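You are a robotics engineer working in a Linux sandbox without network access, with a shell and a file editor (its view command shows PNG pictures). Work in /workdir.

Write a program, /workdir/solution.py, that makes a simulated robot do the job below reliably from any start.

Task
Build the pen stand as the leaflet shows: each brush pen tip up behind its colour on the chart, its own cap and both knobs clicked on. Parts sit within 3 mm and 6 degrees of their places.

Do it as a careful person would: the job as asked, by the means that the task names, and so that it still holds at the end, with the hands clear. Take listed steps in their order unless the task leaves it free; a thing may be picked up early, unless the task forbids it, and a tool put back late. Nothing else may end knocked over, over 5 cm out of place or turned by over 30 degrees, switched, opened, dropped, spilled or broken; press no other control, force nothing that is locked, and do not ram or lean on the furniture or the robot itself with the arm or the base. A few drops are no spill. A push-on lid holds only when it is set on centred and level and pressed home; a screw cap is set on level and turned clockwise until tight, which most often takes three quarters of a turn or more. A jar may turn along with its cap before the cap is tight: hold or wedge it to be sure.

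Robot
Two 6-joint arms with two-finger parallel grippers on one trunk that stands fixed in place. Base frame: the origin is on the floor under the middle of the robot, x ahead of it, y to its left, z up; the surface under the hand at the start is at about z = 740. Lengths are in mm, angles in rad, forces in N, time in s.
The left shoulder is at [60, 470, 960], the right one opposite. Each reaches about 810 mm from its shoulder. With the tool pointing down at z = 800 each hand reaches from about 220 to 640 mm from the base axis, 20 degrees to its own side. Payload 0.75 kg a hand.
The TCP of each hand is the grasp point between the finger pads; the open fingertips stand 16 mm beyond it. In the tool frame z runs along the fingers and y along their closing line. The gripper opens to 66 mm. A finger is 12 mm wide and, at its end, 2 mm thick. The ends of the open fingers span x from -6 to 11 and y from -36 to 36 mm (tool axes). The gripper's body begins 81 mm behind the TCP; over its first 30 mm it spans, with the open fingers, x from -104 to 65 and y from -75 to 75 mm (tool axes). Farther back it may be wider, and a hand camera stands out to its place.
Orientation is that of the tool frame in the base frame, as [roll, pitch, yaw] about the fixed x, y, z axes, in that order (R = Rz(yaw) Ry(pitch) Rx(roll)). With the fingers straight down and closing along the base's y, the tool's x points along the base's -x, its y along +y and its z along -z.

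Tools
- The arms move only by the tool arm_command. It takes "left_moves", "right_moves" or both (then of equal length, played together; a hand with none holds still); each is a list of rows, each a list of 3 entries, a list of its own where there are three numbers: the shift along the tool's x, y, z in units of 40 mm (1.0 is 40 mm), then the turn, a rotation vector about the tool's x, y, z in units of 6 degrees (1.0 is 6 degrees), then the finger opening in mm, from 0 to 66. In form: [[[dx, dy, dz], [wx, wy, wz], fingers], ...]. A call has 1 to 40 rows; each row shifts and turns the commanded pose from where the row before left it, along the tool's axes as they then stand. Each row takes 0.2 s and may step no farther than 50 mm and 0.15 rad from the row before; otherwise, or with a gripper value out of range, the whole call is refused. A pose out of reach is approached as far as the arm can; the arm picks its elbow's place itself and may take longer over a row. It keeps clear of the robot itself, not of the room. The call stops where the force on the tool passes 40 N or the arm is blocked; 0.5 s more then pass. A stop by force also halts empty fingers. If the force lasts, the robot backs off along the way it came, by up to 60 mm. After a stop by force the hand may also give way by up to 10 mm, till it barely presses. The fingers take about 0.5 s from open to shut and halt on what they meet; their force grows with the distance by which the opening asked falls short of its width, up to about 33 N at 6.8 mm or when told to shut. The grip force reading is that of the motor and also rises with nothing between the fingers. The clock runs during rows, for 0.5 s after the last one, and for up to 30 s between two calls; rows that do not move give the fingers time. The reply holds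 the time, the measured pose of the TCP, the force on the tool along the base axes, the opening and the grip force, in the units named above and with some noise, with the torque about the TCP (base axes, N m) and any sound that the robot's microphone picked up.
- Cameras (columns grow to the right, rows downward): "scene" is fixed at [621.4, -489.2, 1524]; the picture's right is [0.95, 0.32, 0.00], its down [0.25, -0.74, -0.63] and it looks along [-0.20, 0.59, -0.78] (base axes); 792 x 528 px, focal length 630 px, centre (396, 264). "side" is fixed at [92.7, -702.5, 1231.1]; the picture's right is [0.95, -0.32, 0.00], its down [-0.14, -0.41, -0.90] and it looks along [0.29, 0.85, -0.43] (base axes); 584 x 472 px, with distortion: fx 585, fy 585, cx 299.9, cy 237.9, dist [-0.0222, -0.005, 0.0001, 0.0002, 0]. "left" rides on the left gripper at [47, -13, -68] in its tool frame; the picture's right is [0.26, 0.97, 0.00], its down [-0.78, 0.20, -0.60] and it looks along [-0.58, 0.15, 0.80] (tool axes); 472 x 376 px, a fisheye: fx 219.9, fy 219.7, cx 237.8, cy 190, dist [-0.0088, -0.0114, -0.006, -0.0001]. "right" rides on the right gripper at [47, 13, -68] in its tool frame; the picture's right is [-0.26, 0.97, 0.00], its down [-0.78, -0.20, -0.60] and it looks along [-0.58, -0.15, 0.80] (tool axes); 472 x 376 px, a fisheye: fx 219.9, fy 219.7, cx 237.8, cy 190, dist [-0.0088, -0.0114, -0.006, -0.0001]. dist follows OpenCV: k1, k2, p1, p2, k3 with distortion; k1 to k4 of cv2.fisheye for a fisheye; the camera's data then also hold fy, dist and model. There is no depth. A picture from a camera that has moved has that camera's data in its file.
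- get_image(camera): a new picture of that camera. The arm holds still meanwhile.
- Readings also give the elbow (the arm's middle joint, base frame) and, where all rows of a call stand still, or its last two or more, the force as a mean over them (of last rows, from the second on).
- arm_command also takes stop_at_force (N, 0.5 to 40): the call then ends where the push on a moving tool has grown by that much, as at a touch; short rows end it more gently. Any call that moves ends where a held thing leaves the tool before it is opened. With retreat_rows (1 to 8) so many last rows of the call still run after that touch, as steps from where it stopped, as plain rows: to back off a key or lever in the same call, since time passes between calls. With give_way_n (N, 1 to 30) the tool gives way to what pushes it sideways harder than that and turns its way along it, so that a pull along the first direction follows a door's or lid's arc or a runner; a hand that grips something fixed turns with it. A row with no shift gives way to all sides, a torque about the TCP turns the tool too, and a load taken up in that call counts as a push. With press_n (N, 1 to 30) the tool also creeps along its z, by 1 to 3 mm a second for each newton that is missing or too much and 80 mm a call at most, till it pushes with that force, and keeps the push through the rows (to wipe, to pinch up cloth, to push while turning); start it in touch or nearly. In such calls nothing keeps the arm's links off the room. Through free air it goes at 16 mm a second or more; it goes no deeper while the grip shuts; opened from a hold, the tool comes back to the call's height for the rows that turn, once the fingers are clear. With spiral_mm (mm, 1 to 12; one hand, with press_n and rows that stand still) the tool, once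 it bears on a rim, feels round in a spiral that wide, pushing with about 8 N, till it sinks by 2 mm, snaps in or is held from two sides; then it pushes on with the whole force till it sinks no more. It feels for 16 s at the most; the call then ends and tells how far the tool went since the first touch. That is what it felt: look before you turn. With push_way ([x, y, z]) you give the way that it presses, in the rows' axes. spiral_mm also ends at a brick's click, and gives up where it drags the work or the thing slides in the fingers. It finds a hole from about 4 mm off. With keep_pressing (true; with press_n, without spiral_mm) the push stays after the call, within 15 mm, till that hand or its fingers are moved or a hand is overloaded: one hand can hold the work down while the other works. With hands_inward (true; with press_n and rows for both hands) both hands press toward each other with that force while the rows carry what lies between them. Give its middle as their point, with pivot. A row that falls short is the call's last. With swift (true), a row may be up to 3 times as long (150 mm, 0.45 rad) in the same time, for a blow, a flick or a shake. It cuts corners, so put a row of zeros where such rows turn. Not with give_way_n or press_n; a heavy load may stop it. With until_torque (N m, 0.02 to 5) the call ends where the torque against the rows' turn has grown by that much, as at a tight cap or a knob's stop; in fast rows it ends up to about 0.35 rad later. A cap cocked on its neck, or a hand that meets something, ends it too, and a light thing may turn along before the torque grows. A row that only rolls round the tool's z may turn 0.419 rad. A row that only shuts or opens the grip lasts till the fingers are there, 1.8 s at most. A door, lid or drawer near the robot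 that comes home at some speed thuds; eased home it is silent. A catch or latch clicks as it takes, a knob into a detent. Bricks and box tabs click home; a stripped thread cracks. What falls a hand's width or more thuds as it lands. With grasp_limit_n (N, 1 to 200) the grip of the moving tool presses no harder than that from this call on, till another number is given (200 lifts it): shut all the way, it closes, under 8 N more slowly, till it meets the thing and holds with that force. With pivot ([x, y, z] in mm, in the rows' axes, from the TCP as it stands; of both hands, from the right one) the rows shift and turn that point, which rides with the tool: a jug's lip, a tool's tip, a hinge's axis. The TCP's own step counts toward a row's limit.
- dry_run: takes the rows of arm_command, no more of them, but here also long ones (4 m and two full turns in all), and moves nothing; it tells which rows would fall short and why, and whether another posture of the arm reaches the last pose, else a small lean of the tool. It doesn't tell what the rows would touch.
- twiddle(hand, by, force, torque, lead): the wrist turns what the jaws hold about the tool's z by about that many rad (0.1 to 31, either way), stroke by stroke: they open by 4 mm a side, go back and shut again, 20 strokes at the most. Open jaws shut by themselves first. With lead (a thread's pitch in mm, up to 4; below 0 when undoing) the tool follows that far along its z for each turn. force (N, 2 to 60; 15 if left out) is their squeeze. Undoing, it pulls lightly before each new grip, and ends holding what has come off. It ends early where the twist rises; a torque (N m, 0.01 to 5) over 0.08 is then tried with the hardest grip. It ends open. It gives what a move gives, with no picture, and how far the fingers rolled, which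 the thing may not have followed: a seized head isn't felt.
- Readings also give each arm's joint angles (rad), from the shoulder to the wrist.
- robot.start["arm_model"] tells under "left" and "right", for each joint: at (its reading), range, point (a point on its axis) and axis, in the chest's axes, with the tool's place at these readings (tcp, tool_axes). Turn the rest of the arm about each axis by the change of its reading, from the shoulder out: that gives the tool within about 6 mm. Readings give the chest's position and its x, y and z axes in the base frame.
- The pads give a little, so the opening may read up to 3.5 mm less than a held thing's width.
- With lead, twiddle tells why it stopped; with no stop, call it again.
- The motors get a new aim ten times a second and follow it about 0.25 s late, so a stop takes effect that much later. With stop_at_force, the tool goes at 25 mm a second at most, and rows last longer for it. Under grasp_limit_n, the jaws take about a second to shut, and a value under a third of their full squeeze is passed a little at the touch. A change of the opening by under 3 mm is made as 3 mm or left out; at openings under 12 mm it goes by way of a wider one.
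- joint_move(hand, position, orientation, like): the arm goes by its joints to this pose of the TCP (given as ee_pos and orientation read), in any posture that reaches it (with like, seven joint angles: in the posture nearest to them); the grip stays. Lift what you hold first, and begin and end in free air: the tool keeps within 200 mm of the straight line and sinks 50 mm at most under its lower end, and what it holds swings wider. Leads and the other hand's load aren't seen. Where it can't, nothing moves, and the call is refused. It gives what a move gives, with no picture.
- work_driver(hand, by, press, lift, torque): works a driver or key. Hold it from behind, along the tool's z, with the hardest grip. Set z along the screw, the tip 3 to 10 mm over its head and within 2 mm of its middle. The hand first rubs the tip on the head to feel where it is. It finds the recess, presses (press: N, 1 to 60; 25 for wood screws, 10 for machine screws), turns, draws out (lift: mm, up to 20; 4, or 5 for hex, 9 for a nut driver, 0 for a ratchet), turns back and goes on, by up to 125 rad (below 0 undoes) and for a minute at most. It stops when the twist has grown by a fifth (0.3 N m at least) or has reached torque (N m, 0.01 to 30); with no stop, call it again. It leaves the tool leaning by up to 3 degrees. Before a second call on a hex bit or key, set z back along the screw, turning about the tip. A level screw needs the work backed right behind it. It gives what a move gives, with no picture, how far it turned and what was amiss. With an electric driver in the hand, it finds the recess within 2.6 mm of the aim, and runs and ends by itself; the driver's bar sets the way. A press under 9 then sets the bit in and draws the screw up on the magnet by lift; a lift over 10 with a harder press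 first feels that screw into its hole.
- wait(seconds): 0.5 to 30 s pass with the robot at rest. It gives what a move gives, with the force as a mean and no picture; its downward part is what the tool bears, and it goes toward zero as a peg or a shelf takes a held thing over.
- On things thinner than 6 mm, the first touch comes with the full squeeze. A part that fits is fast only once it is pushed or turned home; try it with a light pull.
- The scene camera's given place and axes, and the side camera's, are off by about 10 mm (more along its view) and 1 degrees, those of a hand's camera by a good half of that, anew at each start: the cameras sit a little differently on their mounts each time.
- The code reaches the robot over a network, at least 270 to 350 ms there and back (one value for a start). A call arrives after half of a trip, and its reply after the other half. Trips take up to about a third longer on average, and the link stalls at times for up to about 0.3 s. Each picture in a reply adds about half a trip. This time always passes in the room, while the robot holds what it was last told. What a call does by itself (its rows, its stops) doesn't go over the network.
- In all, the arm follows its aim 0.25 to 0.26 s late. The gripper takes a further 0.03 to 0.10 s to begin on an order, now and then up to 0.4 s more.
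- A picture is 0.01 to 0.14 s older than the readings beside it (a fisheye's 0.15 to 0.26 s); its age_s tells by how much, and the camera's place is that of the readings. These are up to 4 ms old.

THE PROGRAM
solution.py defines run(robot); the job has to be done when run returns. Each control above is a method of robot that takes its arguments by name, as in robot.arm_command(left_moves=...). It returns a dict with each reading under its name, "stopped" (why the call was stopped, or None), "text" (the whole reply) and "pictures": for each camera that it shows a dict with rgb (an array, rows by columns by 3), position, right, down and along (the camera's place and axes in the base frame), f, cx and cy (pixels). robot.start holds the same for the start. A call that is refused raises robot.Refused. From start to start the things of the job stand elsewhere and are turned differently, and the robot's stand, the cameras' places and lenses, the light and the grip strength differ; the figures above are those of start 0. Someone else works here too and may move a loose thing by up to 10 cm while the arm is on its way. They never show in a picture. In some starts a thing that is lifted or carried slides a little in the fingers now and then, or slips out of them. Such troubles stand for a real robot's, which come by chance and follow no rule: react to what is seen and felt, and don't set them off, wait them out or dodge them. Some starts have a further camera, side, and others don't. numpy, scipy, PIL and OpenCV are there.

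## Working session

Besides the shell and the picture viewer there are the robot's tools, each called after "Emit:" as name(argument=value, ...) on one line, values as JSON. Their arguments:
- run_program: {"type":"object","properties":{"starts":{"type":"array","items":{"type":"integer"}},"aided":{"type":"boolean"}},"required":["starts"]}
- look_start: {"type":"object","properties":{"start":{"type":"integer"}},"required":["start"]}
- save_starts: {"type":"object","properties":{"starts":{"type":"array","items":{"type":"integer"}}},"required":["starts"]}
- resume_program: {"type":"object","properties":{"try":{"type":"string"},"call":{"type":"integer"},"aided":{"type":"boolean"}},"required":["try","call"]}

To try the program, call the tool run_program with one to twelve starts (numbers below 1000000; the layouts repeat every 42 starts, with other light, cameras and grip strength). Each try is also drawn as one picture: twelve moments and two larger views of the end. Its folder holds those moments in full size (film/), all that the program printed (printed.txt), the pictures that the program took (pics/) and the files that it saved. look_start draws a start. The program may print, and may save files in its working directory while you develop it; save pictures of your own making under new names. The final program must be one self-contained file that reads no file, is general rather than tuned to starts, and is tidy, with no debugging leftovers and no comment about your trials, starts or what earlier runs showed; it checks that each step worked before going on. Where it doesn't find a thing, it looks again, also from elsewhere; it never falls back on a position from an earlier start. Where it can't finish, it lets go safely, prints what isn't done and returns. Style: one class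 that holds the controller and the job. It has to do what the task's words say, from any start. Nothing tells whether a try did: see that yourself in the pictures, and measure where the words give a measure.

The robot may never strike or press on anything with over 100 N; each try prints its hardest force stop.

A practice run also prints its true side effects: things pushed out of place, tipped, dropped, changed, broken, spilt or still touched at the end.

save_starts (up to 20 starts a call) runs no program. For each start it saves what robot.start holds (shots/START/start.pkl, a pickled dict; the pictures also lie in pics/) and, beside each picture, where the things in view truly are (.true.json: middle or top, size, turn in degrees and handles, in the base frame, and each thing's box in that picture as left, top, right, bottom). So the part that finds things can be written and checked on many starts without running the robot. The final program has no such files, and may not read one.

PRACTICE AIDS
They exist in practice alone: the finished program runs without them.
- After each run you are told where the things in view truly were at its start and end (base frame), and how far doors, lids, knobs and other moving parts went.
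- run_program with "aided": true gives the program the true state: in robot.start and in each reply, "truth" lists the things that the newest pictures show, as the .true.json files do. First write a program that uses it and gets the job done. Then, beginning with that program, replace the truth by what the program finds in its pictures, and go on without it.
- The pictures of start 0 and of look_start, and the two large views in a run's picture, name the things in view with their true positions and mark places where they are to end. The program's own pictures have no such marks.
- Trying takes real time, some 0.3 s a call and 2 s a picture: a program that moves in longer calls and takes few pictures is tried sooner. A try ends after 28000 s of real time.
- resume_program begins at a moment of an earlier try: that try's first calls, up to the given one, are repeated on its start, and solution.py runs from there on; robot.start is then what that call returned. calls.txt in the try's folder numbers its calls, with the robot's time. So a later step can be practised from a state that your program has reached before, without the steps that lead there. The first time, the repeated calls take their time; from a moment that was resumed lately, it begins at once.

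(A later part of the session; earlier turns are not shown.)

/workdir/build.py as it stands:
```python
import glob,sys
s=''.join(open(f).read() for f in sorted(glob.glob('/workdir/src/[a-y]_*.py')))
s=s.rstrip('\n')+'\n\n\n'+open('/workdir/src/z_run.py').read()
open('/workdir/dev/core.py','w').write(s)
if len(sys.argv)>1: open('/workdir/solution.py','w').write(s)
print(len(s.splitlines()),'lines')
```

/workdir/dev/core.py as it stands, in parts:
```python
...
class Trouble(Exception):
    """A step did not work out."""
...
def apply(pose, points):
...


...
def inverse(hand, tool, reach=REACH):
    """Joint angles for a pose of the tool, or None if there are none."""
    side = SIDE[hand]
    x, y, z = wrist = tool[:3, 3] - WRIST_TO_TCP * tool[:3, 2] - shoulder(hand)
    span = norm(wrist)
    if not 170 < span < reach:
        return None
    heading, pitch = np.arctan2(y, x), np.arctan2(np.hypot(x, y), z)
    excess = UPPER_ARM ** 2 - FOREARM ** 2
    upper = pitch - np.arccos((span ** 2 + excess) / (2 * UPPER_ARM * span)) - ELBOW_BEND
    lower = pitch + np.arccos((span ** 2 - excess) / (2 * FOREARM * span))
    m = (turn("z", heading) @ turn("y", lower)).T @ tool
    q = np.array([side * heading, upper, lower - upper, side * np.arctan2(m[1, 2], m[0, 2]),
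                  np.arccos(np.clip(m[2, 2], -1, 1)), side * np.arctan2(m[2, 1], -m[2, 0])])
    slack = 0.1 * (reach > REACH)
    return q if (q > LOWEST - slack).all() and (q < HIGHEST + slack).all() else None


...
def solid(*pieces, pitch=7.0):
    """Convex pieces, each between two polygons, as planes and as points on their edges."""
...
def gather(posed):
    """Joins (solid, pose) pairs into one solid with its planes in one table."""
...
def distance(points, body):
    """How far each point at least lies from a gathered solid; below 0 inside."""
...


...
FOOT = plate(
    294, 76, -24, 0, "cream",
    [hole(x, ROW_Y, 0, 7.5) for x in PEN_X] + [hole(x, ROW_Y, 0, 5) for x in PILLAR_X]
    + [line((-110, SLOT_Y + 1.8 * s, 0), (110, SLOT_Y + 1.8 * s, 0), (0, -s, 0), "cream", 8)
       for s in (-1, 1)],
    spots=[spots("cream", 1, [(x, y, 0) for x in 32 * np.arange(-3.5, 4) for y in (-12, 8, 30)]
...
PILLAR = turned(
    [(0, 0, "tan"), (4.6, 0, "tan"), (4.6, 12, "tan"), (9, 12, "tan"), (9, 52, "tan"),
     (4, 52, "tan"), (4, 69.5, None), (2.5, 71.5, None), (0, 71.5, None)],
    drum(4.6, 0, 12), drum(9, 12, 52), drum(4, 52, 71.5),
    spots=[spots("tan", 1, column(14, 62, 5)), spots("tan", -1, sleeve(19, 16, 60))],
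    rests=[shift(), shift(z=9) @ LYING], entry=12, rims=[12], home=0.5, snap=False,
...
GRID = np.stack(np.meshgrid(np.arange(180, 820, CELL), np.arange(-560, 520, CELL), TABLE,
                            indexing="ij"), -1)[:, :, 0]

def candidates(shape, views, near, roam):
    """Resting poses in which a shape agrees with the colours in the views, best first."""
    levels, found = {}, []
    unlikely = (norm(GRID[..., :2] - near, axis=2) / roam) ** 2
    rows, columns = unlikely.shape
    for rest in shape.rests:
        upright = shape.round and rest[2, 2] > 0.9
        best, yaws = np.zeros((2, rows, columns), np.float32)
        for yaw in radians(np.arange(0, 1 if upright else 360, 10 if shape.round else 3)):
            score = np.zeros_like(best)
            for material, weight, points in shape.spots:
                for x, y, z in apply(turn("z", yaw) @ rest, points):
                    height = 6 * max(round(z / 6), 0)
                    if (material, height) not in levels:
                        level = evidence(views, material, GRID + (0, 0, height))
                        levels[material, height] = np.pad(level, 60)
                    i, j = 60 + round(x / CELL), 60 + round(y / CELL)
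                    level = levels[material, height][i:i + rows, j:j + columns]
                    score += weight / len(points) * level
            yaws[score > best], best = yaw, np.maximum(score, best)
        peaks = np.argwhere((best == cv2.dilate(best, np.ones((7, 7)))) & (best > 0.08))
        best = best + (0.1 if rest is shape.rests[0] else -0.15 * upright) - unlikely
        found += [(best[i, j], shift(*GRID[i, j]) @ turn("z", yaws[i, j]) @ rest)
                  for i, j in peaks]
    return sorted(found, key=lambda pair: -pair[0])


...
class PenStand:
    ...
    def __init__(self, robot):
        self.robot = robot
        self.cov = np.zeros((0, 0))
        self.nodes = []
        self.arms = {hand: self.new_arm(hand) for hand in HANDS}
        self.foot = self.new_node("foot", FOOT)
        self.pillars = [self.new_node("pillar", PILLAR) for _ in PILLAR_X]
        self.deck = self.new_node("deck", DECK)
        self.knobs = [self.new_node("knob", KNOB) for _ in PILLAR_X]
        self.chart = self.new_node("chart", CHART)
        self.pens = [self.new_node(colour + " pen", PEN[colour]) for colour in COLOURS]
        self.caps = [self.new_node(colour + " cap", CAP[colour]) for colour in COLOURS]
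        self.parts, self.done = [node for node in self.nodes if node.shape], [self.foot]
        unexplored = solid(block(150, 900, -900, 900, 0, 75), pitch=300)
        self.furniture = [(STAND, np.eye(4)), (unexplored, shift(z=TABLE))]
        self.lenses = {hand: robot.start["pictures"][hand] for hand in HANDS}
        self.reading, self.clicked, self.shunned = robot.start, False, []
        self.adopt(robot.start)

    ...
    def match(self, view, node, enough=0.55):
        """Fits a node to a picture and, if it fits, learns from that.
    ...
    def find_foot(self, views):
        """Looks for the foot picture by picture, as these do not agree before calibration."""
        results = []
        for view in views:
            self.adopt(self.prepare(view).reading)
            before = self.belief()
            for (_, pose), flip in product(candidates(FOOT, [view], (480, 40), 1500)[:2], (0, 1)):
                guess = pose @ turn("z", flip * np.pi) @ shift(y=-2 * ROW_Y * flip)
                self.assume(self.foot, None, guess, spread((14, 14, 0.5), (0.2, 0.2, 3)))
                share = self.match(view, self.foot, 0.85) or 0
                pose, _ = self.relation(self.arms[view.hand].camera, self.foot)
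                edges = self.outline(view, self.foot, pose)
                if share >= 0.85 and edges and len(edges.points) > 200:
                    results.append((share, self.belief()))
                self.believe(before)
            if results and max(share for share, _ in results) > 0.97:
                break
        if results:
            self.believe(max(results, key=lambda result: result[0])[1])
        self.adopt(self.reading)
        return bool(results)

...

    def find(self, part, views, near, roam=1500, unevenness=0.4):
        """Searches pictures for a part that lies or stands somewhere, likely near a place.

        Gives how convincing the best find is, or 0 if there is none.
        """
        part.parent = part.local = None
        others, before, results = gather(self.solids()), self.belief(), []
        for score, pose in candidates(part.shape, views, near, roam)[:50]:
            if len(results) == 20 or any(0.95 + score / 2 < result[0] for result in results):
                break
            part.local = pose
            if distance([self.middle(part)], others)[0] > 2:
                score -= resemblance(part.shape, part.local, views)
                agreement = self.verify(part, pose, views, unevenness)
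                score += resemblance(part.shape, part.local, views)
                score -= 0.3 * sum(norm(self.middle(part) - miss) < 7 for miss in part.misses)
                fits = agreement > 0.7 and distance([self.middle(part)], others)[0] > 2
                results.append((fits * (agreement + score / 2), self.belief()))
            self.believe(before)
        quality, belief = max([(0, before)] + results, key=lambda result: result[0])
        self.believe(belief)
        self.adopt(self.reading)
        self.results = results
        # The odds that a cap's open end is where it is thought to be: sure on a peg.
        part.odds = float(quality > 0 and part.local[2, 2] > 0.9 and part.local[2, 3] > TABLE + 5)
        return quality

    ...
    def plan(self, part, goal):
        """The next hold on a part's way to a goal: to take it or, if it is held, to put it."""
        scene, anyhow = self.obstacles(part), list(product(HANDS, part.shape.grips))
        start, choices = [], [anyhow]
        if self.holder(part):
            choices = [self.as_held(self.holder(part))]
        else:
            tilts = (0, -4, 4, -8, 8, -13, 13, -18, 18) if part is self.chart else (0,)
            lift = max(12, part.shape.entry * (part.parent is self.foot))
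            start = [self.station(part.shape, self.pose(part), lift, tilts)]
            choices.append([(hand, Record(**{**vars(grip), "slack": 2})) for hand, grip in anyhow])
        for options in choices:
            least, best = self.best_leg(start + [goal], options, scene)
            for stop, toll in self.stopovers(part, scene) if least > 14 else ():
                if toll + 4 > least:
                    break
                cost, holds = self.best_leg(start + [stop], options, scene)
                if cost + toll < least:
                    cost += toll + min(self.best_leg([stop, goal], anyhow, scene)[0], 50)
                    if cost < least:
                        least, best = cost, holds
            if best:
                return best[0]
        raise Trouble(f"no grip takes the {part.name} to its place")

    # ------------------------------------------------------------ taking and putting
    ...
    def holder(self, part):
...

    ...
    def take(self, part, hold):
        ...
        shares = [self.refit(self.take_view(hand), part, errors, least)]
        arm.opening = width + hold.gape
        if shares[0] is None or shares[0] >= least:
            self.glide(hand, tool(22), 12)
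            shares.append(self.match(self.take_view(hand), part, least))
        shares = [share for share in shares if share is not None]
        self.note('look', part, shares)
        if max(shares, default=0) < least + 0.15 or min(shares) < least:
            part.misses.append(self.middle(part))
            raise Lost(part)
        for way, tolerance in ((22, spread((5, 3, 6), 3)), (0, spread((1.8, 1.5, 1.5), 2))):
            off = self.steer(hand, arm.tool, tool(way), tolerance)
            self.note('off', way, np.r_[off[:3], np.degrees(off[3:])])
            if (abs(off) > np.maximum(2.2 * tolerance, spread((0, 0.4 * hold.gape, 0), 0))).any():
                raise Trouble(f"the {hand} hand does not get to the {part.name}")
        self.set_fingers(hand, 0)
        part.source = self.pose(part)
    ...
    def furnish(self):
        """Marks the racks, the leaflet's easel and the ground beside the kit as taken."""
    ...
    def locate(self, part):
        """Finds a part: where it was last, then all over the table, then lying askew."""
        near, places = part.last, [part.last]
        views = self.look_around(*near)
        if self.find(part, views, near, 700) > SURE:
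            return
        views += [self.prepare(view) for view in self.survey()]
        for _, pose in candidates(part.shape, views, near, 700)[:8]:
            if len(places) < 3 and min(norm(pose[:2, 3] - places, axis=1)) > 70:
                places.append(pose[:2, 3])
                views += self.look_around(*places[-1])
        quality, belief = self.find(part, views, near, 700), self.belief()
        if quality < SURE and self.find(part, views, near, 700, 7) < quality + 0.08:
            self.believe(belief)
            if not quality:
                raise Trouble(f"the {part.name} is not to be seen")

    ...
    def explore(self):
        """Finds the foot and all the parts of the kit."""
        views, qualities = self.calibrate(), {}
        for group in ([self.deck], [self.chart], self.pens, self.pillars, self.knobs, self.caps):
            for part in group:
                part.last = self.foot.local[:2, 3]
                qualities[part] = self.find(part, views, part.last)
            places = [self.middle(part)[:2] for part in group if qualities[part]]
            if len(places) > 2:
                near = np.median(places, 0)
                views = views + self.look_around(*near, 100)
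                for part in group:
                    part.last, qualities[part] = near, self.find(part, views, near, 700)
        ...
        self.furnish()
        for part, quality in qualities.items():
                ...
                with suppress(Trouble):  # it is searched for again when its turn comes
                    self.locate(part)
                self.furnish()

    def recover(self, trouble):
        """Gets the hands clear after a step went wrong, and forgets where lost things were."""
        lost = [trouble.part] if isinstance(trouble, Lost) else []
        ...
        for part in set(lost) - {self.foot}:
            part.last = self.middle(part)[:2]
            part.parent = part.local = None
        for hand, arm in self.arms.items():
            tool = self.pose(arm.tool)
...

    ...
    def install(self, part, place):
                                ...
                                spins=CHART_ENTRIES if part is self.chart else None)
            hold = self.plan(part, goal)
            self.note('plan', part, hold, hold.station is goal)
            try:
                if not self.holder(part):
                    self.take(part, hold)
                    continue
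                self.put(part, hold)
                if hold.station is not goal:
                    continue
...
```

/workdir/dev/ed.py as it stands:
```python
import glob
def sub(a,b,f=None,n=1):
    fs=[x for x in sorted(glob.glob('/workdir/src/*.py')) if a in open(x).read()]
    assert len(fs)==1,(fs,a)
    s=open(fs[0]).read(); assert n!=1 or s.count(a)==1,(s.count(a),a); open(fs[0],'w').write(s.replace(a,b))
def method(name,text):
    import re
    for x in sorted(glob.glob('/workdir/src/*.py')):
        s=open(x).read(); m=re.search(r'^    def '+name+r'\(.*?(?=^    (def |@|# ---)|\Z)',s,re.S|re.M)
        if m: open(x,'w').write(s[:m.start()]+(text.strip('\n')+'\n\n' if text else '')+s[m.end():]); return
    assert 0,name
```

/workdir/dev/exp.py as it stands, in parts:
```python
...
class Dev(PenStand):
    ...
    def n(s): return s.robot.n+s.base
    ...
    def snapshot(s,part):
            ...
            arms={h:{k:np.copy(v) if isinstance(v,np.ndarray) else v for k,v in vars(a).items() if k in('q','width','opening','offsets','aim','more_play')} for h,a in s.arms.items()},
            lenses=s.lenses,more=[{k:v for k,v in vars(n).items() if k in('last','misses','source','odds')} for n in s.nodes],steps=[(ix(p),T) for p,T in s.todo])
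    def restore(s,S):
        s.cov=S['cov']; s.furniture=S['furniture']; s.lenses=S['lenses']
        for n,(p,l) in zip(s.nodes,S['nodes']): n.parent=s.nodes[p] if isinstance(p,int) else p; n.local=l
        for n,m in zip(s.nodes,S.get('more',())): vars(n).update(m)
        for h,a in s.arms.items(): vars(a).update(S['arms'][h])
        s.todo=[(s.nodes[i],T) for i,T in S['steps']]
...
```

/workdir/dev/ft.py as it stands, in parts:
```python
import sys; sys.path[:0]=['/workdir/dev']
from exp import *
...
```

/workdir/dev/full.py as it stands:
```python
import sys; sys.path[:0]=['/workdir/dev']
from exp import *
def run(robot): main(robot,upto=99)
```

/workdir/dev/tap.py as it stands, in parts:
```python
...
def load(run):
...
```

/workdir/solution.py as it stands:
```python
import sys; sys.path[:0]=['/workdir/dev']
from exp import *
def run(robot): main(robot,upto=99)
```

View /workdir/v/a.png

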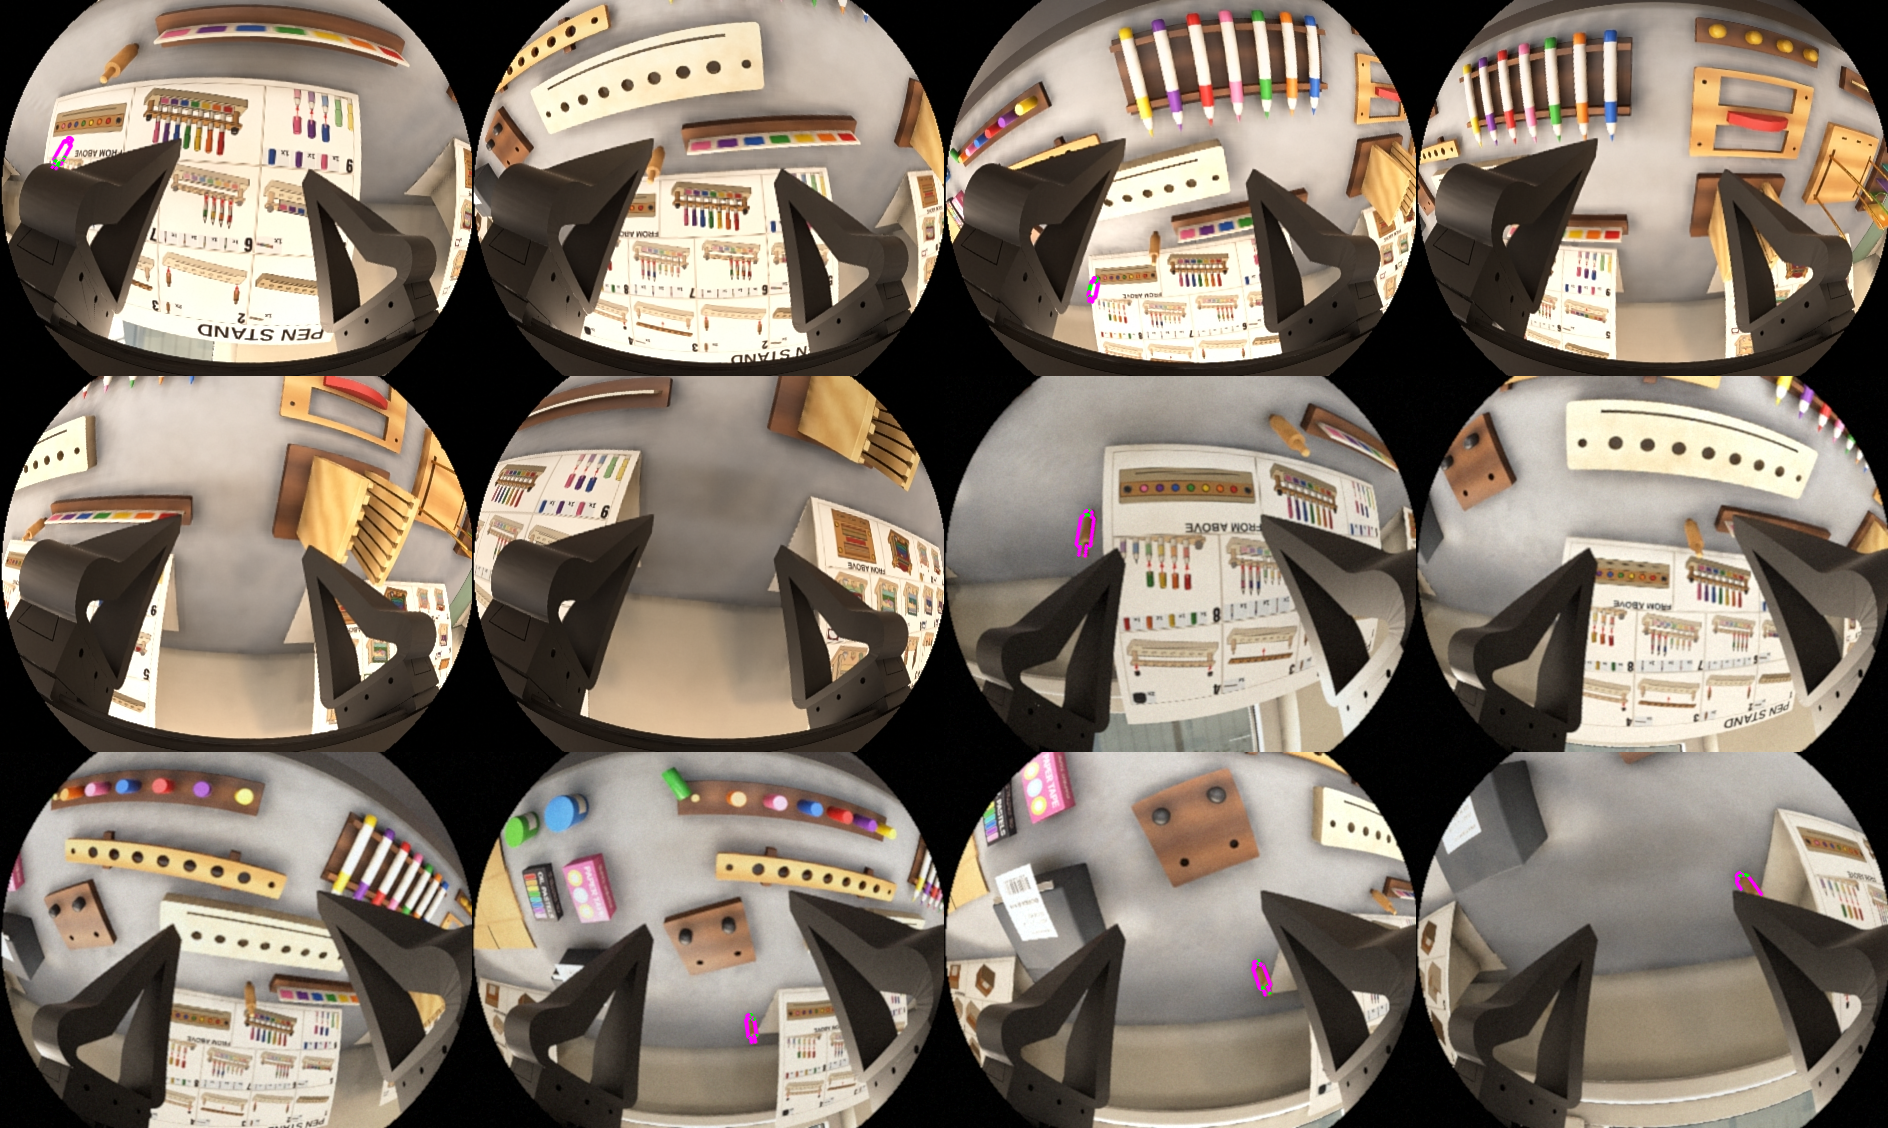

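```bash
cd /workdir; cat > /tmp/e1.py <<'EOF'
import sys; sys.path[:0]=['/workdir/dev']
from ed import *
sub('''def candidates(shape, views, near, roam):
    """Resting poses in which a shape agrees with the colours in the views, best first."""
''','''def candidates(shape, views, near, roam, racked):
    """Resting poses in which a shape agrees with the colours in the views, best first.

    Its first rest is the likeliest, where the table's cells may have a rack for that.
    """
''')
sub('''        best = best + (0.1 if rest is shape.rests[0] else -0.15 * upright) - unlikely
''','''        if rest is shape.rests[0]:
            best = best + np.where(racked | (shape is PILLAR), 0.1, -0.2) - unlikely
        else:
            best = best - 0.15 * upright * racked - unlikely
''')
sub('''            for (_, pose), flip in product(candidates(FOOT, [view], (480, 40), 1500)[:2], (0, 1)):
''','''            guesses = candidates(FOOT, [view], (480, 40), 1500, self.racked)
            for (_, pose), flip in product(guesses[:2], (0, 1)):
''')
sub("candidates(part.shape, views, near, roam)[:50]","candidates(part.shape, views, near, roam, self.racked)[:50]")
sub("candidates(part.shape, views, near, 700)[:8]","candidates(part.shape, views, near, 700, self.racked)[:8]")
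sub('''        self.lenses = {hand''','''        self.racked = np.ones(GRID.shape[:2], bool)
        self.lenses = {hand''')
sub('''                    self.locate(part)
                self.furnish()
''','''                    self.locate(part)
                self.furnish()
        gaps = distance(GRID.reshape(-1, 3) + (0, 0, 3), gather(self.furniture))
        self.racked = gaps.reshape(self.racked.shape) < 10
''')
sub('''                score -= 0.3 * sum(norm(self.middle(part) - miss) < 7 for miss in part.misses)
''','''                overlap = -distance(apply(part.local, part.shape.solid.cloud), others).min()
                score -= 0.3 * self.missed(part) + 0.1 * max(overlap - 2, 0)
''')
sub('''    def find(self, part''','''    def missed(self, part):
        """How often a part was reached for in vain at the pose that it now seems to have."""
        middle, pose = part.shape.solid.cloud.mean(0), self.pose(part)
        return sum(norm(apply(miss - pose, middle)) < 7 and abs(miss[:3, 2] @ pose[:3, 2]) > 0.8
                   for miss in part.misses)

    def forget(self, part):
        part.last = self.middle(part)[:2]
        part.parent = part.local = None

    def find(self, part''')
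sub("part.misses.append(self.middle(part))","part.misses.append(self.pose(part))")
sub('''            part.last = self.middle(part)[:2]
            part.parent = part.local = None
        for hand''','''            self.forget(part)
        for hand''')
sub('''        raise Trouble(f"no grip takes the {part.name} to its place")
''','''        return None
''')
sub('''            hold = self.plan(part, goal)
''','''            hold = self.plan(part, goal)
            if not hold:
                if self.holder(part) or self.missed(part):
                    raise Trouble(f"no grip takes the {part.name} to its place")
                part.misses.append(self.pose(part))  # something else may have been taken for it
                self.forget(part)
                continue
''')
EOF
python3 /tmp/e1.py; python3 build.py; cat dev/ft.py; for x in "033_start3 500 512" "034_start16 378 388" "038_start54 222 232"; do python3 dev/ft.py $x chart 2>&1 | tail -8; done; ls runs | wc -l; df -h /workdir | tail -1
```

```text
2165 lines
import sys; sys.path[:0]=['/workdir/dev']
from exp import *
run,a,b=sys.argv[1],int(sys.argv[2]),int(sys.argv[3]); names=sys.argv[4].split(',')
D=load(run); last=None
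for i,(n,k,r) in enumerate(D['log'],1+D.get('base',0)):
    if a<=i<=b:
        T=[(t['name'][-6:],[round(v) for v in t['centre']],round(t.get('turn',t.get('yaw',0)) or 0),t.get('tilt')) for t in r.get('truth') or [] if t['name'].endswith(tuple(names))]
        t=[l[:100] for l in r['text'].splitlines() if l.startswith(('heard','stopped'))]
        if (T and T!=last) or t: print(i,n[:5],r.get('time'),T if T!=last else '',t)
        last=T or last
500 arm_c 1106.5 [(' chart', [520, 36, 770], 85, 3)] []
503 arm_c 1111.2 [(' chart', [520, 35, 770], 84, 3)] []
504 arm_c 1113.1 [(' chart', [516, 34, 770], 83, 1)] []
505 get_i None [(' chart', [515, 34, 770], 83, 0)] []
506 arm_c 1114.9  ['stopped in row 1 (right hand): the held thing left the tool; the commanded pose is now the measured ']
378 arm_c 758.4 [(' chart', [429, 69, 778], -91, 5)] ['stopped in row 2 (left hand): it sank and bears again, or is held from two sides; the commanded pose']
380 arm_c 761.1 [(' chart', [429, 72, 787], -92, 4)] []
381 arm_c 762.8 [(' chart', [431, 74, 788], -92, 4)] []
382 arm_c 764.4 [(' chart', [430, 73, 784], -92, 8)] []
383 arm_c 766.7 [(' chart', [408, 74, 756], -91, 137)] []
222 get_i None [(' chart', [650, 168, 765], -86, 0)] []
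226 arm_c 421.9 [(' chart', [651, 168, 766], -86, 8)] []
227 arm_c 424.5 [(' chart', [622, 171, 751], -86, 118)] ['stopped in row 6 (left hand): the held thing left the tool; the commanded pose is now the measured o']
143
/dev/vda        252G   12G   70G  15% /
```

```bash
cd /workdir; for x in "033_start3 505 530" "034_start16 383 400" "038_start54 227 240"; do python3 dev/ft.py $x chart 2>&1 | tail -4; done; grep -l "held thing left" runs/*/notes.txt | wc -l; python3 - <<'EOF'
import glob,re
# all slips by part in full runs
for f in sorted(glob.glob('/workdir/runs/0[234]*/notes.txt')):
    L=open(f).read().splitlines(); part=None; lifts=0; out=[]
    for i,l in enumerate(L):
        m=re.match(r'\[(\d+)\] plan (.*?) (take|put)',l)
        if m: part=m.group(2); mode=m.group(3); lifts+=mode=='take'
        if 'held thing left' in l: out.append(f"{l.split(']')[0][1:]}:{part}/{mode}#{lifts}")
    if out: print(f.split('/')[3],lifts,out)
EOF
```

```text
505 get_i None [(' chart', [515, 34, 770], 83, 0)] []
506 arm_c 1114.9  ['stopped in row 1 (right hand): the held thing left the tool; the commanded pose is now the measured ']
383 arm_c 766.7 [(' chart', [408, 74, 756], -91, 137)] []
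227 arm_c 424.5 [(' chart', [622, 171, 751], -86, 118)] ['stopped in row 6 (left hand): the held thing left the tool; the commanded pose is now the measured o']
9
027_start0 23 ['218:knob/put#7', '218:knob/put#7']
027_start15 24 ['539:orange cap/put#17', '539:orange cap/put#17']
033_start2 22 ['70:pillar/put#1', '158:deck/put#4']
033_start3 29 ['506:chart/put#13']
034_start8 25 ['186:knob/put#5']
038_start21 25 ['406:deck/put#8']
038_start54 21 ['227:chart/take#7']
040_start32 21 ['225:deck/put#3']
040_start38 23 ['160:deck/take#4']
```

```bash
cd /workdir; python3 - <<'EOF'
import re
s=open('dev/exp.py').read()
s=s.replace("lenses=s.lenses,more","lenses=s.lenses,racked=s.racked,more")
s=s.replace("s.lenses=S['lenses']\n","s.lenses=S['lenses']; s.racked=S.get('racked',None)\n        if s.racked is None: s.racked=distance(GRID.reshape(-1, 3) + (0, 0, 3), gather(s.furniture)).reshape(GRID.shape[:2])<10\n")
s=s.replace("        for h,a in s.arms.items(): vars(a).update(S['arms'][h])","        for n in s.nodes: n.misses=[m for m in n.misses if m.shape==(4,4)]\n        for h,a in s.arms.items(): vars(a).update(S['arms'][h])")
open('dev/exp.py','w').write(s)
EOF
python3 -c "
import pickle; print(sorted(pickle.load(open('/workdir/runs/040_start40/snaps.pkl','rb'))))"; cp dev/full.py solution.py
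```

```text
Traceback (most recent call last):
  File "<string>", line 2, in <module>
    import pickle; print(sorted(pickle.load(open('/workdir/runs/040_start40/snaps.pkl','rb'))))
                                ~~~~~~~~~~~^^^^^^^^^^^^^^^^^^^^^^^^^^^^^^^^^^^^^^^^^^^^^^^^^^
ModuleNotFoundError: No module named 'core'
```

Emit:
run_program(starts=[33,40,41,58,72,51,52,45], aided=true)

```text
start 33: the program ran to its end; ended at 421 s after 182 calls; force stops 1, the hardest at 44 N; side effects: none; picture: runs/041_start33/film.png
truly, at the start (base frame, mm): pen stand foot middle [404.0, -11.0, 752.0], turned -89.0 degrees; pillar middle [658.0, -211.0, 776.0], turned 51.0 degrees; pillar middle [518.0, -2.0, 776.0], turned -139.0 degrees; pen deck middle [320.0, -161.0, 756.0], turned -91.0 degrees; colour chart middle [503.0, 156.0, 765.0], turned -90.0 degrees; red brush pen middle [268.0, 130.0, 759.0], turned -93.0 degrees; orange brush pen middle [273.0, 238.0, 759.0], turned -93.0 degrees; yellow brush pen middle [264.0, 57.0, 759.0], turned -93.0 degrees; green brush pen middle [271.0, 202.0, 759.0], turned -93.0 degrees; blue brush pen middle [275.0, 273.0, 759.0], turned -93.0 degrees; purple brush pen middle [266.0, 93.0, 759.0], turned -93.0 degrees; pink brush pen middle [269.0, 165.0, 759.0], turned -93.0 degrees; pillar knob middle [396.0, -287.0, 765.0], turned -71.0 degrees; pillar knob middle [415.0, -344.0, 765.0], turned -71.0 degrees; red brush pen cap middle [233.0, -170.0, 768.0], turned -88.0 degrees; orange brush pen cap middle [237.0, -290.0, 768.0], turned -88.0 degrees
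truly, at the end (base frame, mm): pen stand foot middle [405.0, -11.0, 752.0], turned -89.0 degrees; pillar middle [658.0, -211.0, 776.0], turned 51.0 degrees; pillar middle [410.0, 119.0, 787.0], turned -78.0 degrees; pen deck middle [320.0, -161.0, 756.0], turned -91.0 degrees; colour chart middle [503.0, 156.0, 765.0], turned -90.0 degrees; red brush pen middle [268.0, 130.0, 759.0], turned -93.0 degrees; orange brush pen middle [273.0, 238.0, 759.0], turned -93.0 degrees; yellow brush pen middle [264.0, 57.0, 759.0], turned -93.0 degrees; green brush pen middle [271.0, 202.0, 759.0], turned -93.0 degrees; blue brush pen middle [275.0, 273.0, 759.0], turned -93.0 degrees; purple brush pen middle [266.0, 93.0, 759.0], turned -93.0 degrees; pink brush pen middle [269.0, 165.0, 759.0], turned -93.0 degrees; pillar knob middle [396.0, -287.0, 765.0], turned -71.0 degrees; pillar knob middle [415.0, -344.0, 765.0], turned -71.0 degrees; red brush pen cap middle [233.0, -169.0, 768.0], turned -88.0 degrees; orange brush pen cap middle [408.0, -141.0, 782.0], turned 137.0 degrees
139 the right hand has met something
168 the pillar is not where it should be
Trouble: no grip takes the pillar to its place.
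Trouble: no grip takes the pillar to its place.
Not in place: pillar, deck, knob, knob, chart, red pen, orange pen, yellow pen, green pen, blue pen, purple pen, pink pen, red cap, orange cap, yellow cap, green cap, blue cap, purple cap, pink cap
calls 182 real 615 robot 406 cpu 111 MB 472

start 40: the program ran to its end; ended at 1388 s after 752 calls; force stops 0; side effects: none; picture: runs/041_start40/film.png
truly, at the start (base frame, mm): pen stand foot middle [471.0, 138.0, 752.0], turned -90.0 degrees; pillar middle [349.0, 84.0, 776.0], turned 172.0 degrees; pillar middle [472.0, -87.0, 776.0], turned 49.0 degrees; pen deck middle [357.0, -90.0, 756.0], turned -90.0 degrees; colour chart middle [559.0, 292.0, 765.0], turned -91.0 degrees; red brush pen middle [295.0, 219.0, 759.0], turned -87.0 degrees; orange brush pen middle [289.0, 327.0, 759.0], turned -87.0 degrees; yellow brush pen middle [299.0, 146.0, 759.0], turned -87.0 degrees; green brush pen middle [291.0, 291.0, 759.0], turned -87.0 degrees; blue brush pen middle [287.0, 362.0, 759.0], turned -87.0 degrees; purple brush pen middle [297.0, 182.0, 759.0], turned -87.0 degrees; pink brush pen middle [293.0, 254.0, 759.0], turned -87.0 degrees; pillar knob middle [512.0, -169.0, 765.0], turned -121.0 degrees; pillar knob middle [481.0, -221.0, 765.0], turned -121.0 degrees; red brush pen cap middle [262.0, -35.0, 768.0], turned -84.0 degrees; orange brush pen cap middle [275.0, -154.0, 768.0], turned -84.0 degrees
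truly, at the end (base frame, mm): pen stand foot middle [471.0, 138.0, 752.0], turned -90.0 degrees; pillar middle [478.0, 267.0, 787.0], turned -146.0 degrees; pillar middle [479.0, 8.0, 787.0], turned 12.0 degrees; pen deck middle [478.0, 137.0, 808.0], turned -90.0 degrees; colour chart middle [445.0, 138.0, 770.0], turned -90.0 degrees; red brush pen middle [479.0, 233.0, 818.0], turned -64.0 degrees; orange brush pen middle [479.0, 201.0, 818.0], turned -64.0 degrees; yellow brush pen middle [479.0, 169.0, 818.0], turned -64.0 degrees; green brush pen middle [479.0, 138.0, 818.0], turned -70.0 degrees; blue brush pen middle [479.0, 105.0, 818.0], turned -64.0 degrees; purple brush pen middle [479.0, 73.0, 818.0], turned -66.0 degrees; pink brush pen middle [479.0, 42.0, 818.0], turned -79.0 degrees; pillar knob middle [478.0, 267.0, 821.0], turned 12.0 degrees; pillar knob middle [479.0, 8.0, 821.0], turned -32.0 degrees; red brush pen cap middle [479.0, 233.0, 878.0], turned 7.0 degrees; orange brush pen cap middle [479.0, 201.0, 878.0], turned -69.0 degrees
635 the left hand does not get to the green cap
The pen stand is built.
calls 752 real 1932 robot 1678 cpu 165 MB 416

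start 41: the program ran to its end; ended at 1455 s after 756 calls; force stops 0; side effects: none; picture: runs/041_start41/film.png
truly, at the start (base frame, mm): pen stand foot middle [468.0, 18.0, 752.0], turned -90.0 degrees; pillar middle [292.0, -300.0, 776.0], turned 158.0 degrees; pillar middle [426.0, -298.0, 776.0], turned -64.0 degrees; pen deck middle [371.0, -123.0, 756.0], turned -85.0 degrees; colour chart middle [564.0, 178.0, 765.0], turned -86.0 degrees; red brush pen middle [340.0, 147.0, 759.0], turned -98.0 degrees; orange brush pen middle [354.0, 254.0, 759.0], turned -98.0 degrees; yellow brush pen middle [330.0, 75.0, 759.0], turned -98.0 degrees; green brush pen middle [349.0, 218.0, 759.0], turned -98.0 degrees; blue brush pen middle [359.0, 289.0, 759.0], turned -98.0 degrees; purple brush pen middle [335.0, 110.0, 759.0], turned -98.0 degrees; pink brush pen middle [344.0, 182.0, 759.0], turned -98.0 degrees; pillar knob middle [498.0, -209.0, 765.0], turned -88.0 degrees; pillar knob middle [500.0, -269.0, 765.0], turned -88.0 degrees; red brush pen cap middle [282.0, -68.0, 768.0], turned -92.0 degrees; orange brush pen cap middle [278.0, -188.0, 768.0], turned -92.0 degrees
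truly, at the end (base frame, mm): pen stand foot middle [468.0, 18.0, 752.0], turned -90.0 degrees; pillar middle [476.0, -112.0, 787.0], turned 172.0 degrees; pillar middle [475.0, 148.0, 787.0], turned 48.0 degrees; pen deck middle [475.0, 18.0, 808.0], turned 90.0 degrees; colour chart middle [442.0, 18.0, 770.0], turned -90.0 degrees; red brush pen middle [476.0, 114.0, 818.0], turned -172.0 degrees; orange brush pen middle [475.0, 83.0, 818.0], turned -68.0 degrees; yellow brush pen middle [475.0, 50.0, 818.0], turned -88.0 degrees; green brush pen middle [475.0, 17.0, 818.0], turned -80.0 degrees; blue brush pen middle [476.0, -14.0, 818.0], turned -79.0 degrees; purple brush pen middle [476.0, -45.0, 818.0], turned -110.0 degrees; pink brush pen middle [476.0, -78.0, 818.0], turned -75.0 degrees; pillar knob middle [475.0, 148.0, 821.0], turned -119.0 degrees; pillar knob middle [476.0, -112.0, 821.0], turned -68.0 degrees; red brush pen cap middle [476.0, 114.0, 878.0], turned -47.0 degrees; orange brush pen cap middle [475.0, 83.0, 878.0], turned 130.0 degrees
182 the deck is not where it should be
The pen stand is built.
calls 756 real 2030 robot 1774 cpu 157 MB 422

start 58: the program ran to its end; ended at 1535 s after 774 calls; force stops 0; side effects: none; picture: runs/041_start58/film.png
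truly, at the start (base frame, mm): pen stand foot middle [455.0, 70.0, 752.0], turned -92.0 degrees; pillar middle [332.0, -311.0, 776.0], turned 8.0 degrees; pillar middle [413.0, -303.0, 776.0], turned 2.0 degrees; pen deck middle [354.0, -90.0, 756.0], turned -88.0 degrees; colour chart middle [568.0, 296.0, 765.0], turned -102.0 degrees; red brush pen middle [311.0, 207.0, 759.0], turned -83.0 degrees; orange brush pen middle [298.0, 314.0, 759.0], turned -83.0 degrees; yellow brush pen middle [320.0, 134.0, 759.0], turned -83.0 degrees; green brush pen middle [303.0, 278.0, 759.0], turned -83.0 degrees; blue brush pen middle [294.0, 349.0, 759.0], turned -83.0 degrees; purple brush pen middle [316.0, 170.0, 759.0], turned -83.0 degrees; pink brush pen middle [307.0, 242.0, 759.0], turned -83.0 degrees; pillar knob middle [471.0, -198.0, 765.0], turned -75.0 degrees; pillar knob middle [486.0, -256.0, 765.0], turned -75.0 degrees; red brush pen cap middle [240.0, -87.0, 768.0], turned -90.0 degrees; orange brush pen cap middle [239.0, -207.0, 768.0], turned -90.0 degrees
truly, at the end (base frame, mm): pen stand foot middle [455.0, 70.0, 752.0], turned -92.0 degrees; pillar middle [458.0, -61.0, 787.0], turned 10.0 degrees; pillar middle [466.0, 199.0, 787.0], turned 86.0 degrees; pen deck middle [462.0, 69.0, 808.0], turned -92.0 degrees; colour chart middle [429.0, 71.0, 770.0], turned -92.0 degrees; red brush pen middle [465.0, 165.0, 818.0], turned 172.0 degrees; orange brush pen middle [465.0, 134.0, 818.0], turned -81.0 degrees; yellow brush pen middle [463.0, 102.0, 818.0], turned -64.0 degrees; green brush pen middle [462.0, 69.0, 818.0], turned -87.0 degrees; blue brush pen middle [462.0, 38.0, 819.0], turned -79.0 degrees; purple brush pen middle [460.0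, 5.0, 818.0], turned -118.0 degrees; pink brush pen middle [460.0, -27.0, 819.0], turned -103.0 degrees; pillar knob middle [466.0, 199.0, 821.0], turned -9.0 degrees; pillar knob middle [458.0, -61.0, 821.0], turned -2.0 degrees; red brush pen cap middle [465.0, 165.0, 878.0], turned -4.0 degrees; orange brush pen cap middle [465.0, 134.0, 878.0], turned 147.0 degrees
623 the yellow cap slid in the fingers
The pen stand is built.
calls 774 real 2132 robot 1831 cpu 204 MB 425

start 72: the program ran to its end; ended at 1360 s after 712 calls; force stops 0; side effects: none; picture: runs/041_start72/film.png
truly, at the start (base frame, mm): pen stand foot middle [475.0, 101.0, 752.0], turned 93.0 degrees; pillar middle [556.0, 7.0, 776.0], turned -77.0 degrees; pillar middle [624.0, 1.0, 776.0], turned -130.0 degrees; pen deck middle [382.0, -62.0, 756.0], turned -88.0 degrees; colour chart middle [590.0, 292.0, 765.0], turned -79.0 degrees; red brush pen middle [326.0, 275.0, 759.0], turned -77.0 degrees; orange brush pen middle [302.0, 380.0, 759.0], turned -77.0 degrees; yellow brush pen middle [342.0, 203.0, 759.0], turned -77.0 degrees; green brush pen middle [310.0, 345.0, 759.0], turned -77.0 degrees; blue brush pen middle [295.0, 414.0, 759.0], turned -77.0 degrees; purple brush pen middle [334.0, 238.0, 759.0], turned -77.0 degrees; pink brush pen middle [319.0, 309.0, 759.0], turned -77.0 degrees; pillar knob middle [550.0, -168.0, 765.0], turned -81.0 degrees; pillar knob middle [560.0, -227.0, 765.0], turned -81.0 degrees; red brush pen cap middle [281.0, -21.0, 768.0], turned -91.0 degrees; orange brush pen cap middle [280.0, -141.0, 768.0], turned -91.0 degrees
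truly, at the end (base frame, mm): pen stand foot middle [475.0, 101.0, 752.0], turned 93.0 degrees; pillar middle [461.0, 231.0, 787.0], turned 14.0 degrees; pillar middle [473.0, -29.0, 787.0], turned -81.0 degrees; pen deck middle [466.0, 101.0, 808.0], turned -87.0 degrees; colour chart middle [501.0, 102.0, 770.0], turned 93.0 degrees; red brush pen middle [471.0, 5.0, 818.0], turned -98.0 degrees; orange brush pen middle [470.0, 36.0, 818.0], turned -99.0 degrees; yellow brush pen middle [468.0, 69.0, 818.0], turned -60.0 degrees; green brush pen middle [467.0, 101.0, 818.0], turned -76.0 degrees; blue brush pen middle [465.0, 133.0, 818.0], turned -54.0 degrees; purple brush pen middle [464.0, 165.0, 818.0], turned -40.0 degrees; pink brush pen middle [463.0, 197.0, 818.0], turned -166.0 degrees; pillar knob middle [461.0, 231.0, 821.0], turned -15.0 degrees; pillar knob middle [473.0, -29.0, 821.0], turned -3.0 degrees; red brush pen cap middle [471.0, 5.0, 878.0], turned -28.0 degrees; orange brush pen cap middle [470.0, 36.0, 878.0], turned -43.0 degrees
The pen stand is built.
calls 712 real 1937 robot 1644 cpu 186 MB 401

start 51: the program ran to its end; ended at 1098 s after 534 calls; force stops 0; side effects: none; picture: runs/041_start51/film.png
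truly, at the start (base frame, mm): pen stand foot middle [513.0, -28.0, 752.0], turned -86.0 degrees; pillar middle [651.0, 16.0, 776.0], turned 105.0 degrees; pillar middle [539.0, -440.0, 749.0], turned 154.0 degrees; pen deck middle [407.0, -211.0, 756.0], turned -97.0 degrees; colour chart middle [622.0, 163.0, 765.0], turned -101.0 degrees; red brush pen middle [374.0, 139.0, 759.0], turned -96.0 degrees; orange brush pen middle [386.0, 247.0, 759.0], turned -96.0 degrees; yellow brush pen middle [367.0, 67.0, 759.0], turned -96.0 degrees; green brush pen middle [382.0, 211.0, 759.0], turned -96.0 degrees; blue brush pen middle [389.0, 282.0, 759.0], turned -96.0 degrees; purple brush pen middle [371.0, 102.0, 759.0], turned -96.0 degrees; pink brush pen middle [378.0, 174.0, 759.0], turned -96.0 degrees; pillar knob middle [526.0, -280.0, 765.0], turned -118.0 degrees; pillar knob middle [497.0, -333.0, 765.0], turned -118.0 degrees; red brush pen cap middle [304.0, -160.0, 768.0], turned -95.0 degrees; orange brush pen cap middle [276.0, -271.0, 758.0], turned -77.0 degrees
truly, at the end (base frame, mm): pen stand foot middle [508.0, -31.0, 752.0], turned -88.0 degrees; pillar middle [511.0, 99.0, 787.0], turned 57.0 degrees; pillar middle [529.0, -144.0, 773.0], turned 123.0 degrees; pen deck middle [407.0, -211.0, 756.0], turned -97.0 degrees; colour chart middle [622.0, 163.0, 765.0], turned -101.0 degrees; red brush pen middle [374.0, 139.0, 759.0], turned -96.0 degrees; orange brush pen middle [386.0, 247.0, 759.0], turned -96.0 degrees; yellow brush pen middle [367.0, 67.0, 759.0], turned -96.0 degrees; green brush pen middle [382.0, 211.0, 759.0], turned -96.0 degrees; blue brush pen middle [389.0, 282.0, 759.0], turned -96.0 degrees; purple brush pen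 middle [371.0, 102.0, 759.0], turned -96.0 degrees; pink brush pen middle [378.0, 174.0, 759.0], turned -96.0 degrees; pillar knob middle [538.0, -285.0, 765.0], turned -113.0 degrees; pillar knob middle [514.0, -339.0, 765.0], turned -114.0 degrees; red brush pen cap middle [304.0, -160.0, 768.0], turned -95.0 degrees; orange brush pen cap middle [276.0, -271.0, 758.0], turned -77.0 degrees
113 the right hand does not get to the pillar
120 the right hand does not get to the pillar
127 the right hand does not get to the pillar
135 the right hand does not get to the pillar
142 the right hand does not get to the pillar
156 the pillar slid in the fingers
241 the pillar does not go in
326 the pillar does not go in
396 the pillar does not go in
Trouble: the pillar does not get to its place.
426 the pillar is not where it should be
488 the pillar is not where it should be
Trouble: the pillar is not to be seen.
Not in place: pillar, deck, knob, knob, chart, red pen, orange pen, yellow pen, green pen, blue pen, purple pen, pink pen, red cap, orange cap, yellow cap, green cap, blue cap, purple cap, pink cap
calls 534 real 1460 robot 1208 cpu 158 MB 478

start 52: the program ran to its end; ended at 1217 s after 631 calls; force stops 0; side effects: none; picture: runs/041_start52/film.png
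truly, at the start (base frame, mm): pen stand foot middle [460.0, 63.0, 752.0], turned -86.0 degrees; pillar middle [599.0, -59.0, 776.0], turned 101.0 degrees; pillar middle [606.0, 52.0, 776.0], turned 90.0 degrees; pen deck middle [362.0, -144.0, 756.0], turned -86.0 degrees; colour chart middle [595.0, 210.0, 765.0], turned -109.0 degrees; red brush pen middle [321.0, 191.0, 759.0], turned -85.0 degrees; orange brush pen middle [312.0, 298.0, 759.0], turned -85.0 degrees; yellow brush pen middle [326.0, 118.0, 759.0], turned -85.0 degrees; green brush pen middle [315.0, 262.0, 759.0], turned -85.0 degrees; blue brush pen middle [309.0, 333.0, 759.0], turned -85.0 degrees; purple brush pen middle [324.0, 154.0, 759.0], turned -85.0 degrees; pink brush pen middle [318.0, 226.0, 759.0], turned -85.0 degrees; pillar knob middle [554.0, -138.0, 765.0], turned -126.0 degrees; pillar knob middle [518.0, -186.0, 765.0], turned -126.0 degrees; red brush pen cap middle [267.0, -78.0, 768.0], turned -83.0 degrees; orange brush pen cap middle [281.0, -198.0, 768.0], turned -83.0 degrees
truly, at the end (base frame, mm): pen stand foot middle [460.0, 63.0, 752.0], turned -86.0 degrees; pillar middle [476.0, -67.0, 787.0], turned -180.0 degrees; pillar middle [459.0, 193.0, 787.0], turned 4.0 degrees; pen deck middle [467.0, 63.0, 808.0], turned -86.0 degrees; colour chart middle [434.0, 61.0, 770.0], turned -86.0 degrees; red brush pen middle [461.0, 158.0, 818.0], turned -179.0 degrees; orange brush pen middle [463.0, 126.0, 818.0], turned -76.0 degrees; yellow brush pen middle [465.0, 95.0, 818.0], turned -75.0 degrees; green brush pen middle [467.0, 63.0, 818.0], turned -82.0 degrees; blue brush pen middle [469.0, 32.0, 818.0], turned -96.0 degrees; purple brush pen middle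 [472.0, -1.0, 818.0], turned -79.0 degrees; pink brush pen middle [474.0, -33.0, 818.0], turned -67.0 degrees; pillar knob middle [459.0, 193.0, 821.0], turned -63.0 degrees; pillar knob middle [476.0, -67.0, 821.0], turned -108.0 degrees; red brush pen cap middle [461.0, 158.0, 878.0], turned -23.0 degrees; orange brush pen cap middle [463.0, 126.0, 878.0], turned -77.0 degrees
The pen stand is built.
calls 631 real 1721 robot 1470 cpu 162 MB 414

start 45: the program ran to its end; ended at 609 s after 313 calls; force stops 0; side effects: pen chart is still touched; picture: runs/041_start45/film.png
truly, at the start (base frame, mm): pen stand foot middle [506.0, 37.0, 752.0], turned 88.0 degrees; pillar middle [407.0, -459.0, 776.0], turned 147.0 degrees; pillar middle [480.0, -313.0, 776.0], turned 28.0 degrees; pen deck middle [416.0, -286.0, 756.0], turned -82.0 degrees; colour chart middle [601.0, 168.0, 765.0], turned -85.0 degrees; red brush pen middle [357.0, 60.0, 759.0], turned -90.0 degrees; orange brush pen middle [357.0, 168.0, 759.0], turned -90.0 degrees; yellow brush pen middle [357.0, -13.0, 759.0], turned -90.0 degrees; green brush pen middle [357.0, 132.0, 759.0], turned -90.0 degrees; blue brush pen middle [357.0, 203.0, 759.0], turned -90.0 degrees; purple brush pen middle [357.0, 23.0, 759.0], turned -90.0 degrees; pink brush pen middle [357.0, 95.0, 759.0], turned -90.0 degrees; pillar knob middle [533.0, -327.0, 765.0], turned -60.0 degrees; pillar knob middle [563.0, -379.0, 765.0], turned -60.0 degrees; red brush pen cap middle [318.0, -230.0, 768.0], turned -84.0 degrees; orange brush pen cap middle [331.0, -349.0, 768.0], turned -84.0 degrees
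truly, at the end (base frame, mm): pen stand foot middle [482.0, 46.0, 764.0], turned 94.0 degrees; pillar middle [484.0, -87.0, 788.0], turned 105.0 degrees; pillar middle [464.0, 172.0, 810.0], turned 82.0 degrees; pen deck middle [475.0, 41.0, 820.0], turned 94.0 degrees; colour chart middle [509.0, 44.0, 793.0], turned 94.0 degrees; red brush pen middle [357.0, 60.0, 759.0], turned -90.0 degrees; orange brush pen middle [357.0, 168.0, 759.0], turned -90.0 degrees; yellow brush pen middle [357.0, -13.0, 759.0], turned -90.0 degrees; green brush pen middle [357.0, 132.0, 759.0], turned -90.0 degrees; blue brush pen middle [357.0, 203.0, 759.0], turned -90.0 degrees; purple brush pen middle [357.0, 23.0, 759.0], turned -90.0 degrees; pink brush pen middle [357.0, 95.0, 759.0], turned -90.0 degrees; pillar knob middle [464.0, 169.0, 844.0], turned 59.0 degrees; pillar knob middle [485.0, -90.0, 822.0], turned 46.0 degrees; red brush pen cap middle [318.0, -230.0, 768.0], turned -84.0 degrees; orange brush pen cap middle [331.0, -349.0, 768.0], turned -84.0 degrees
274 the left hand has met something
279 the left hand has met something
284 the left hand has met something
289 the left hand has met something
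294 the left hand has met something
299 the left hand has met something
304 the left hand has met something
309 the left hand has met something
Trouble: no grip takes the chart to its place.
Trouble: there is no place to put the chart down.
The left hand stays where it is: no free way for the left hand.
Not in place: chart, red pen, orange pen, yellow pen, green pen, blue pen, purple pen, pink pen, red cap, orange cap, yellow cap, green cap, blue cap, purple cap, pink cap
calls 313 real 896 robot 714 cpu 92 MB 386
```

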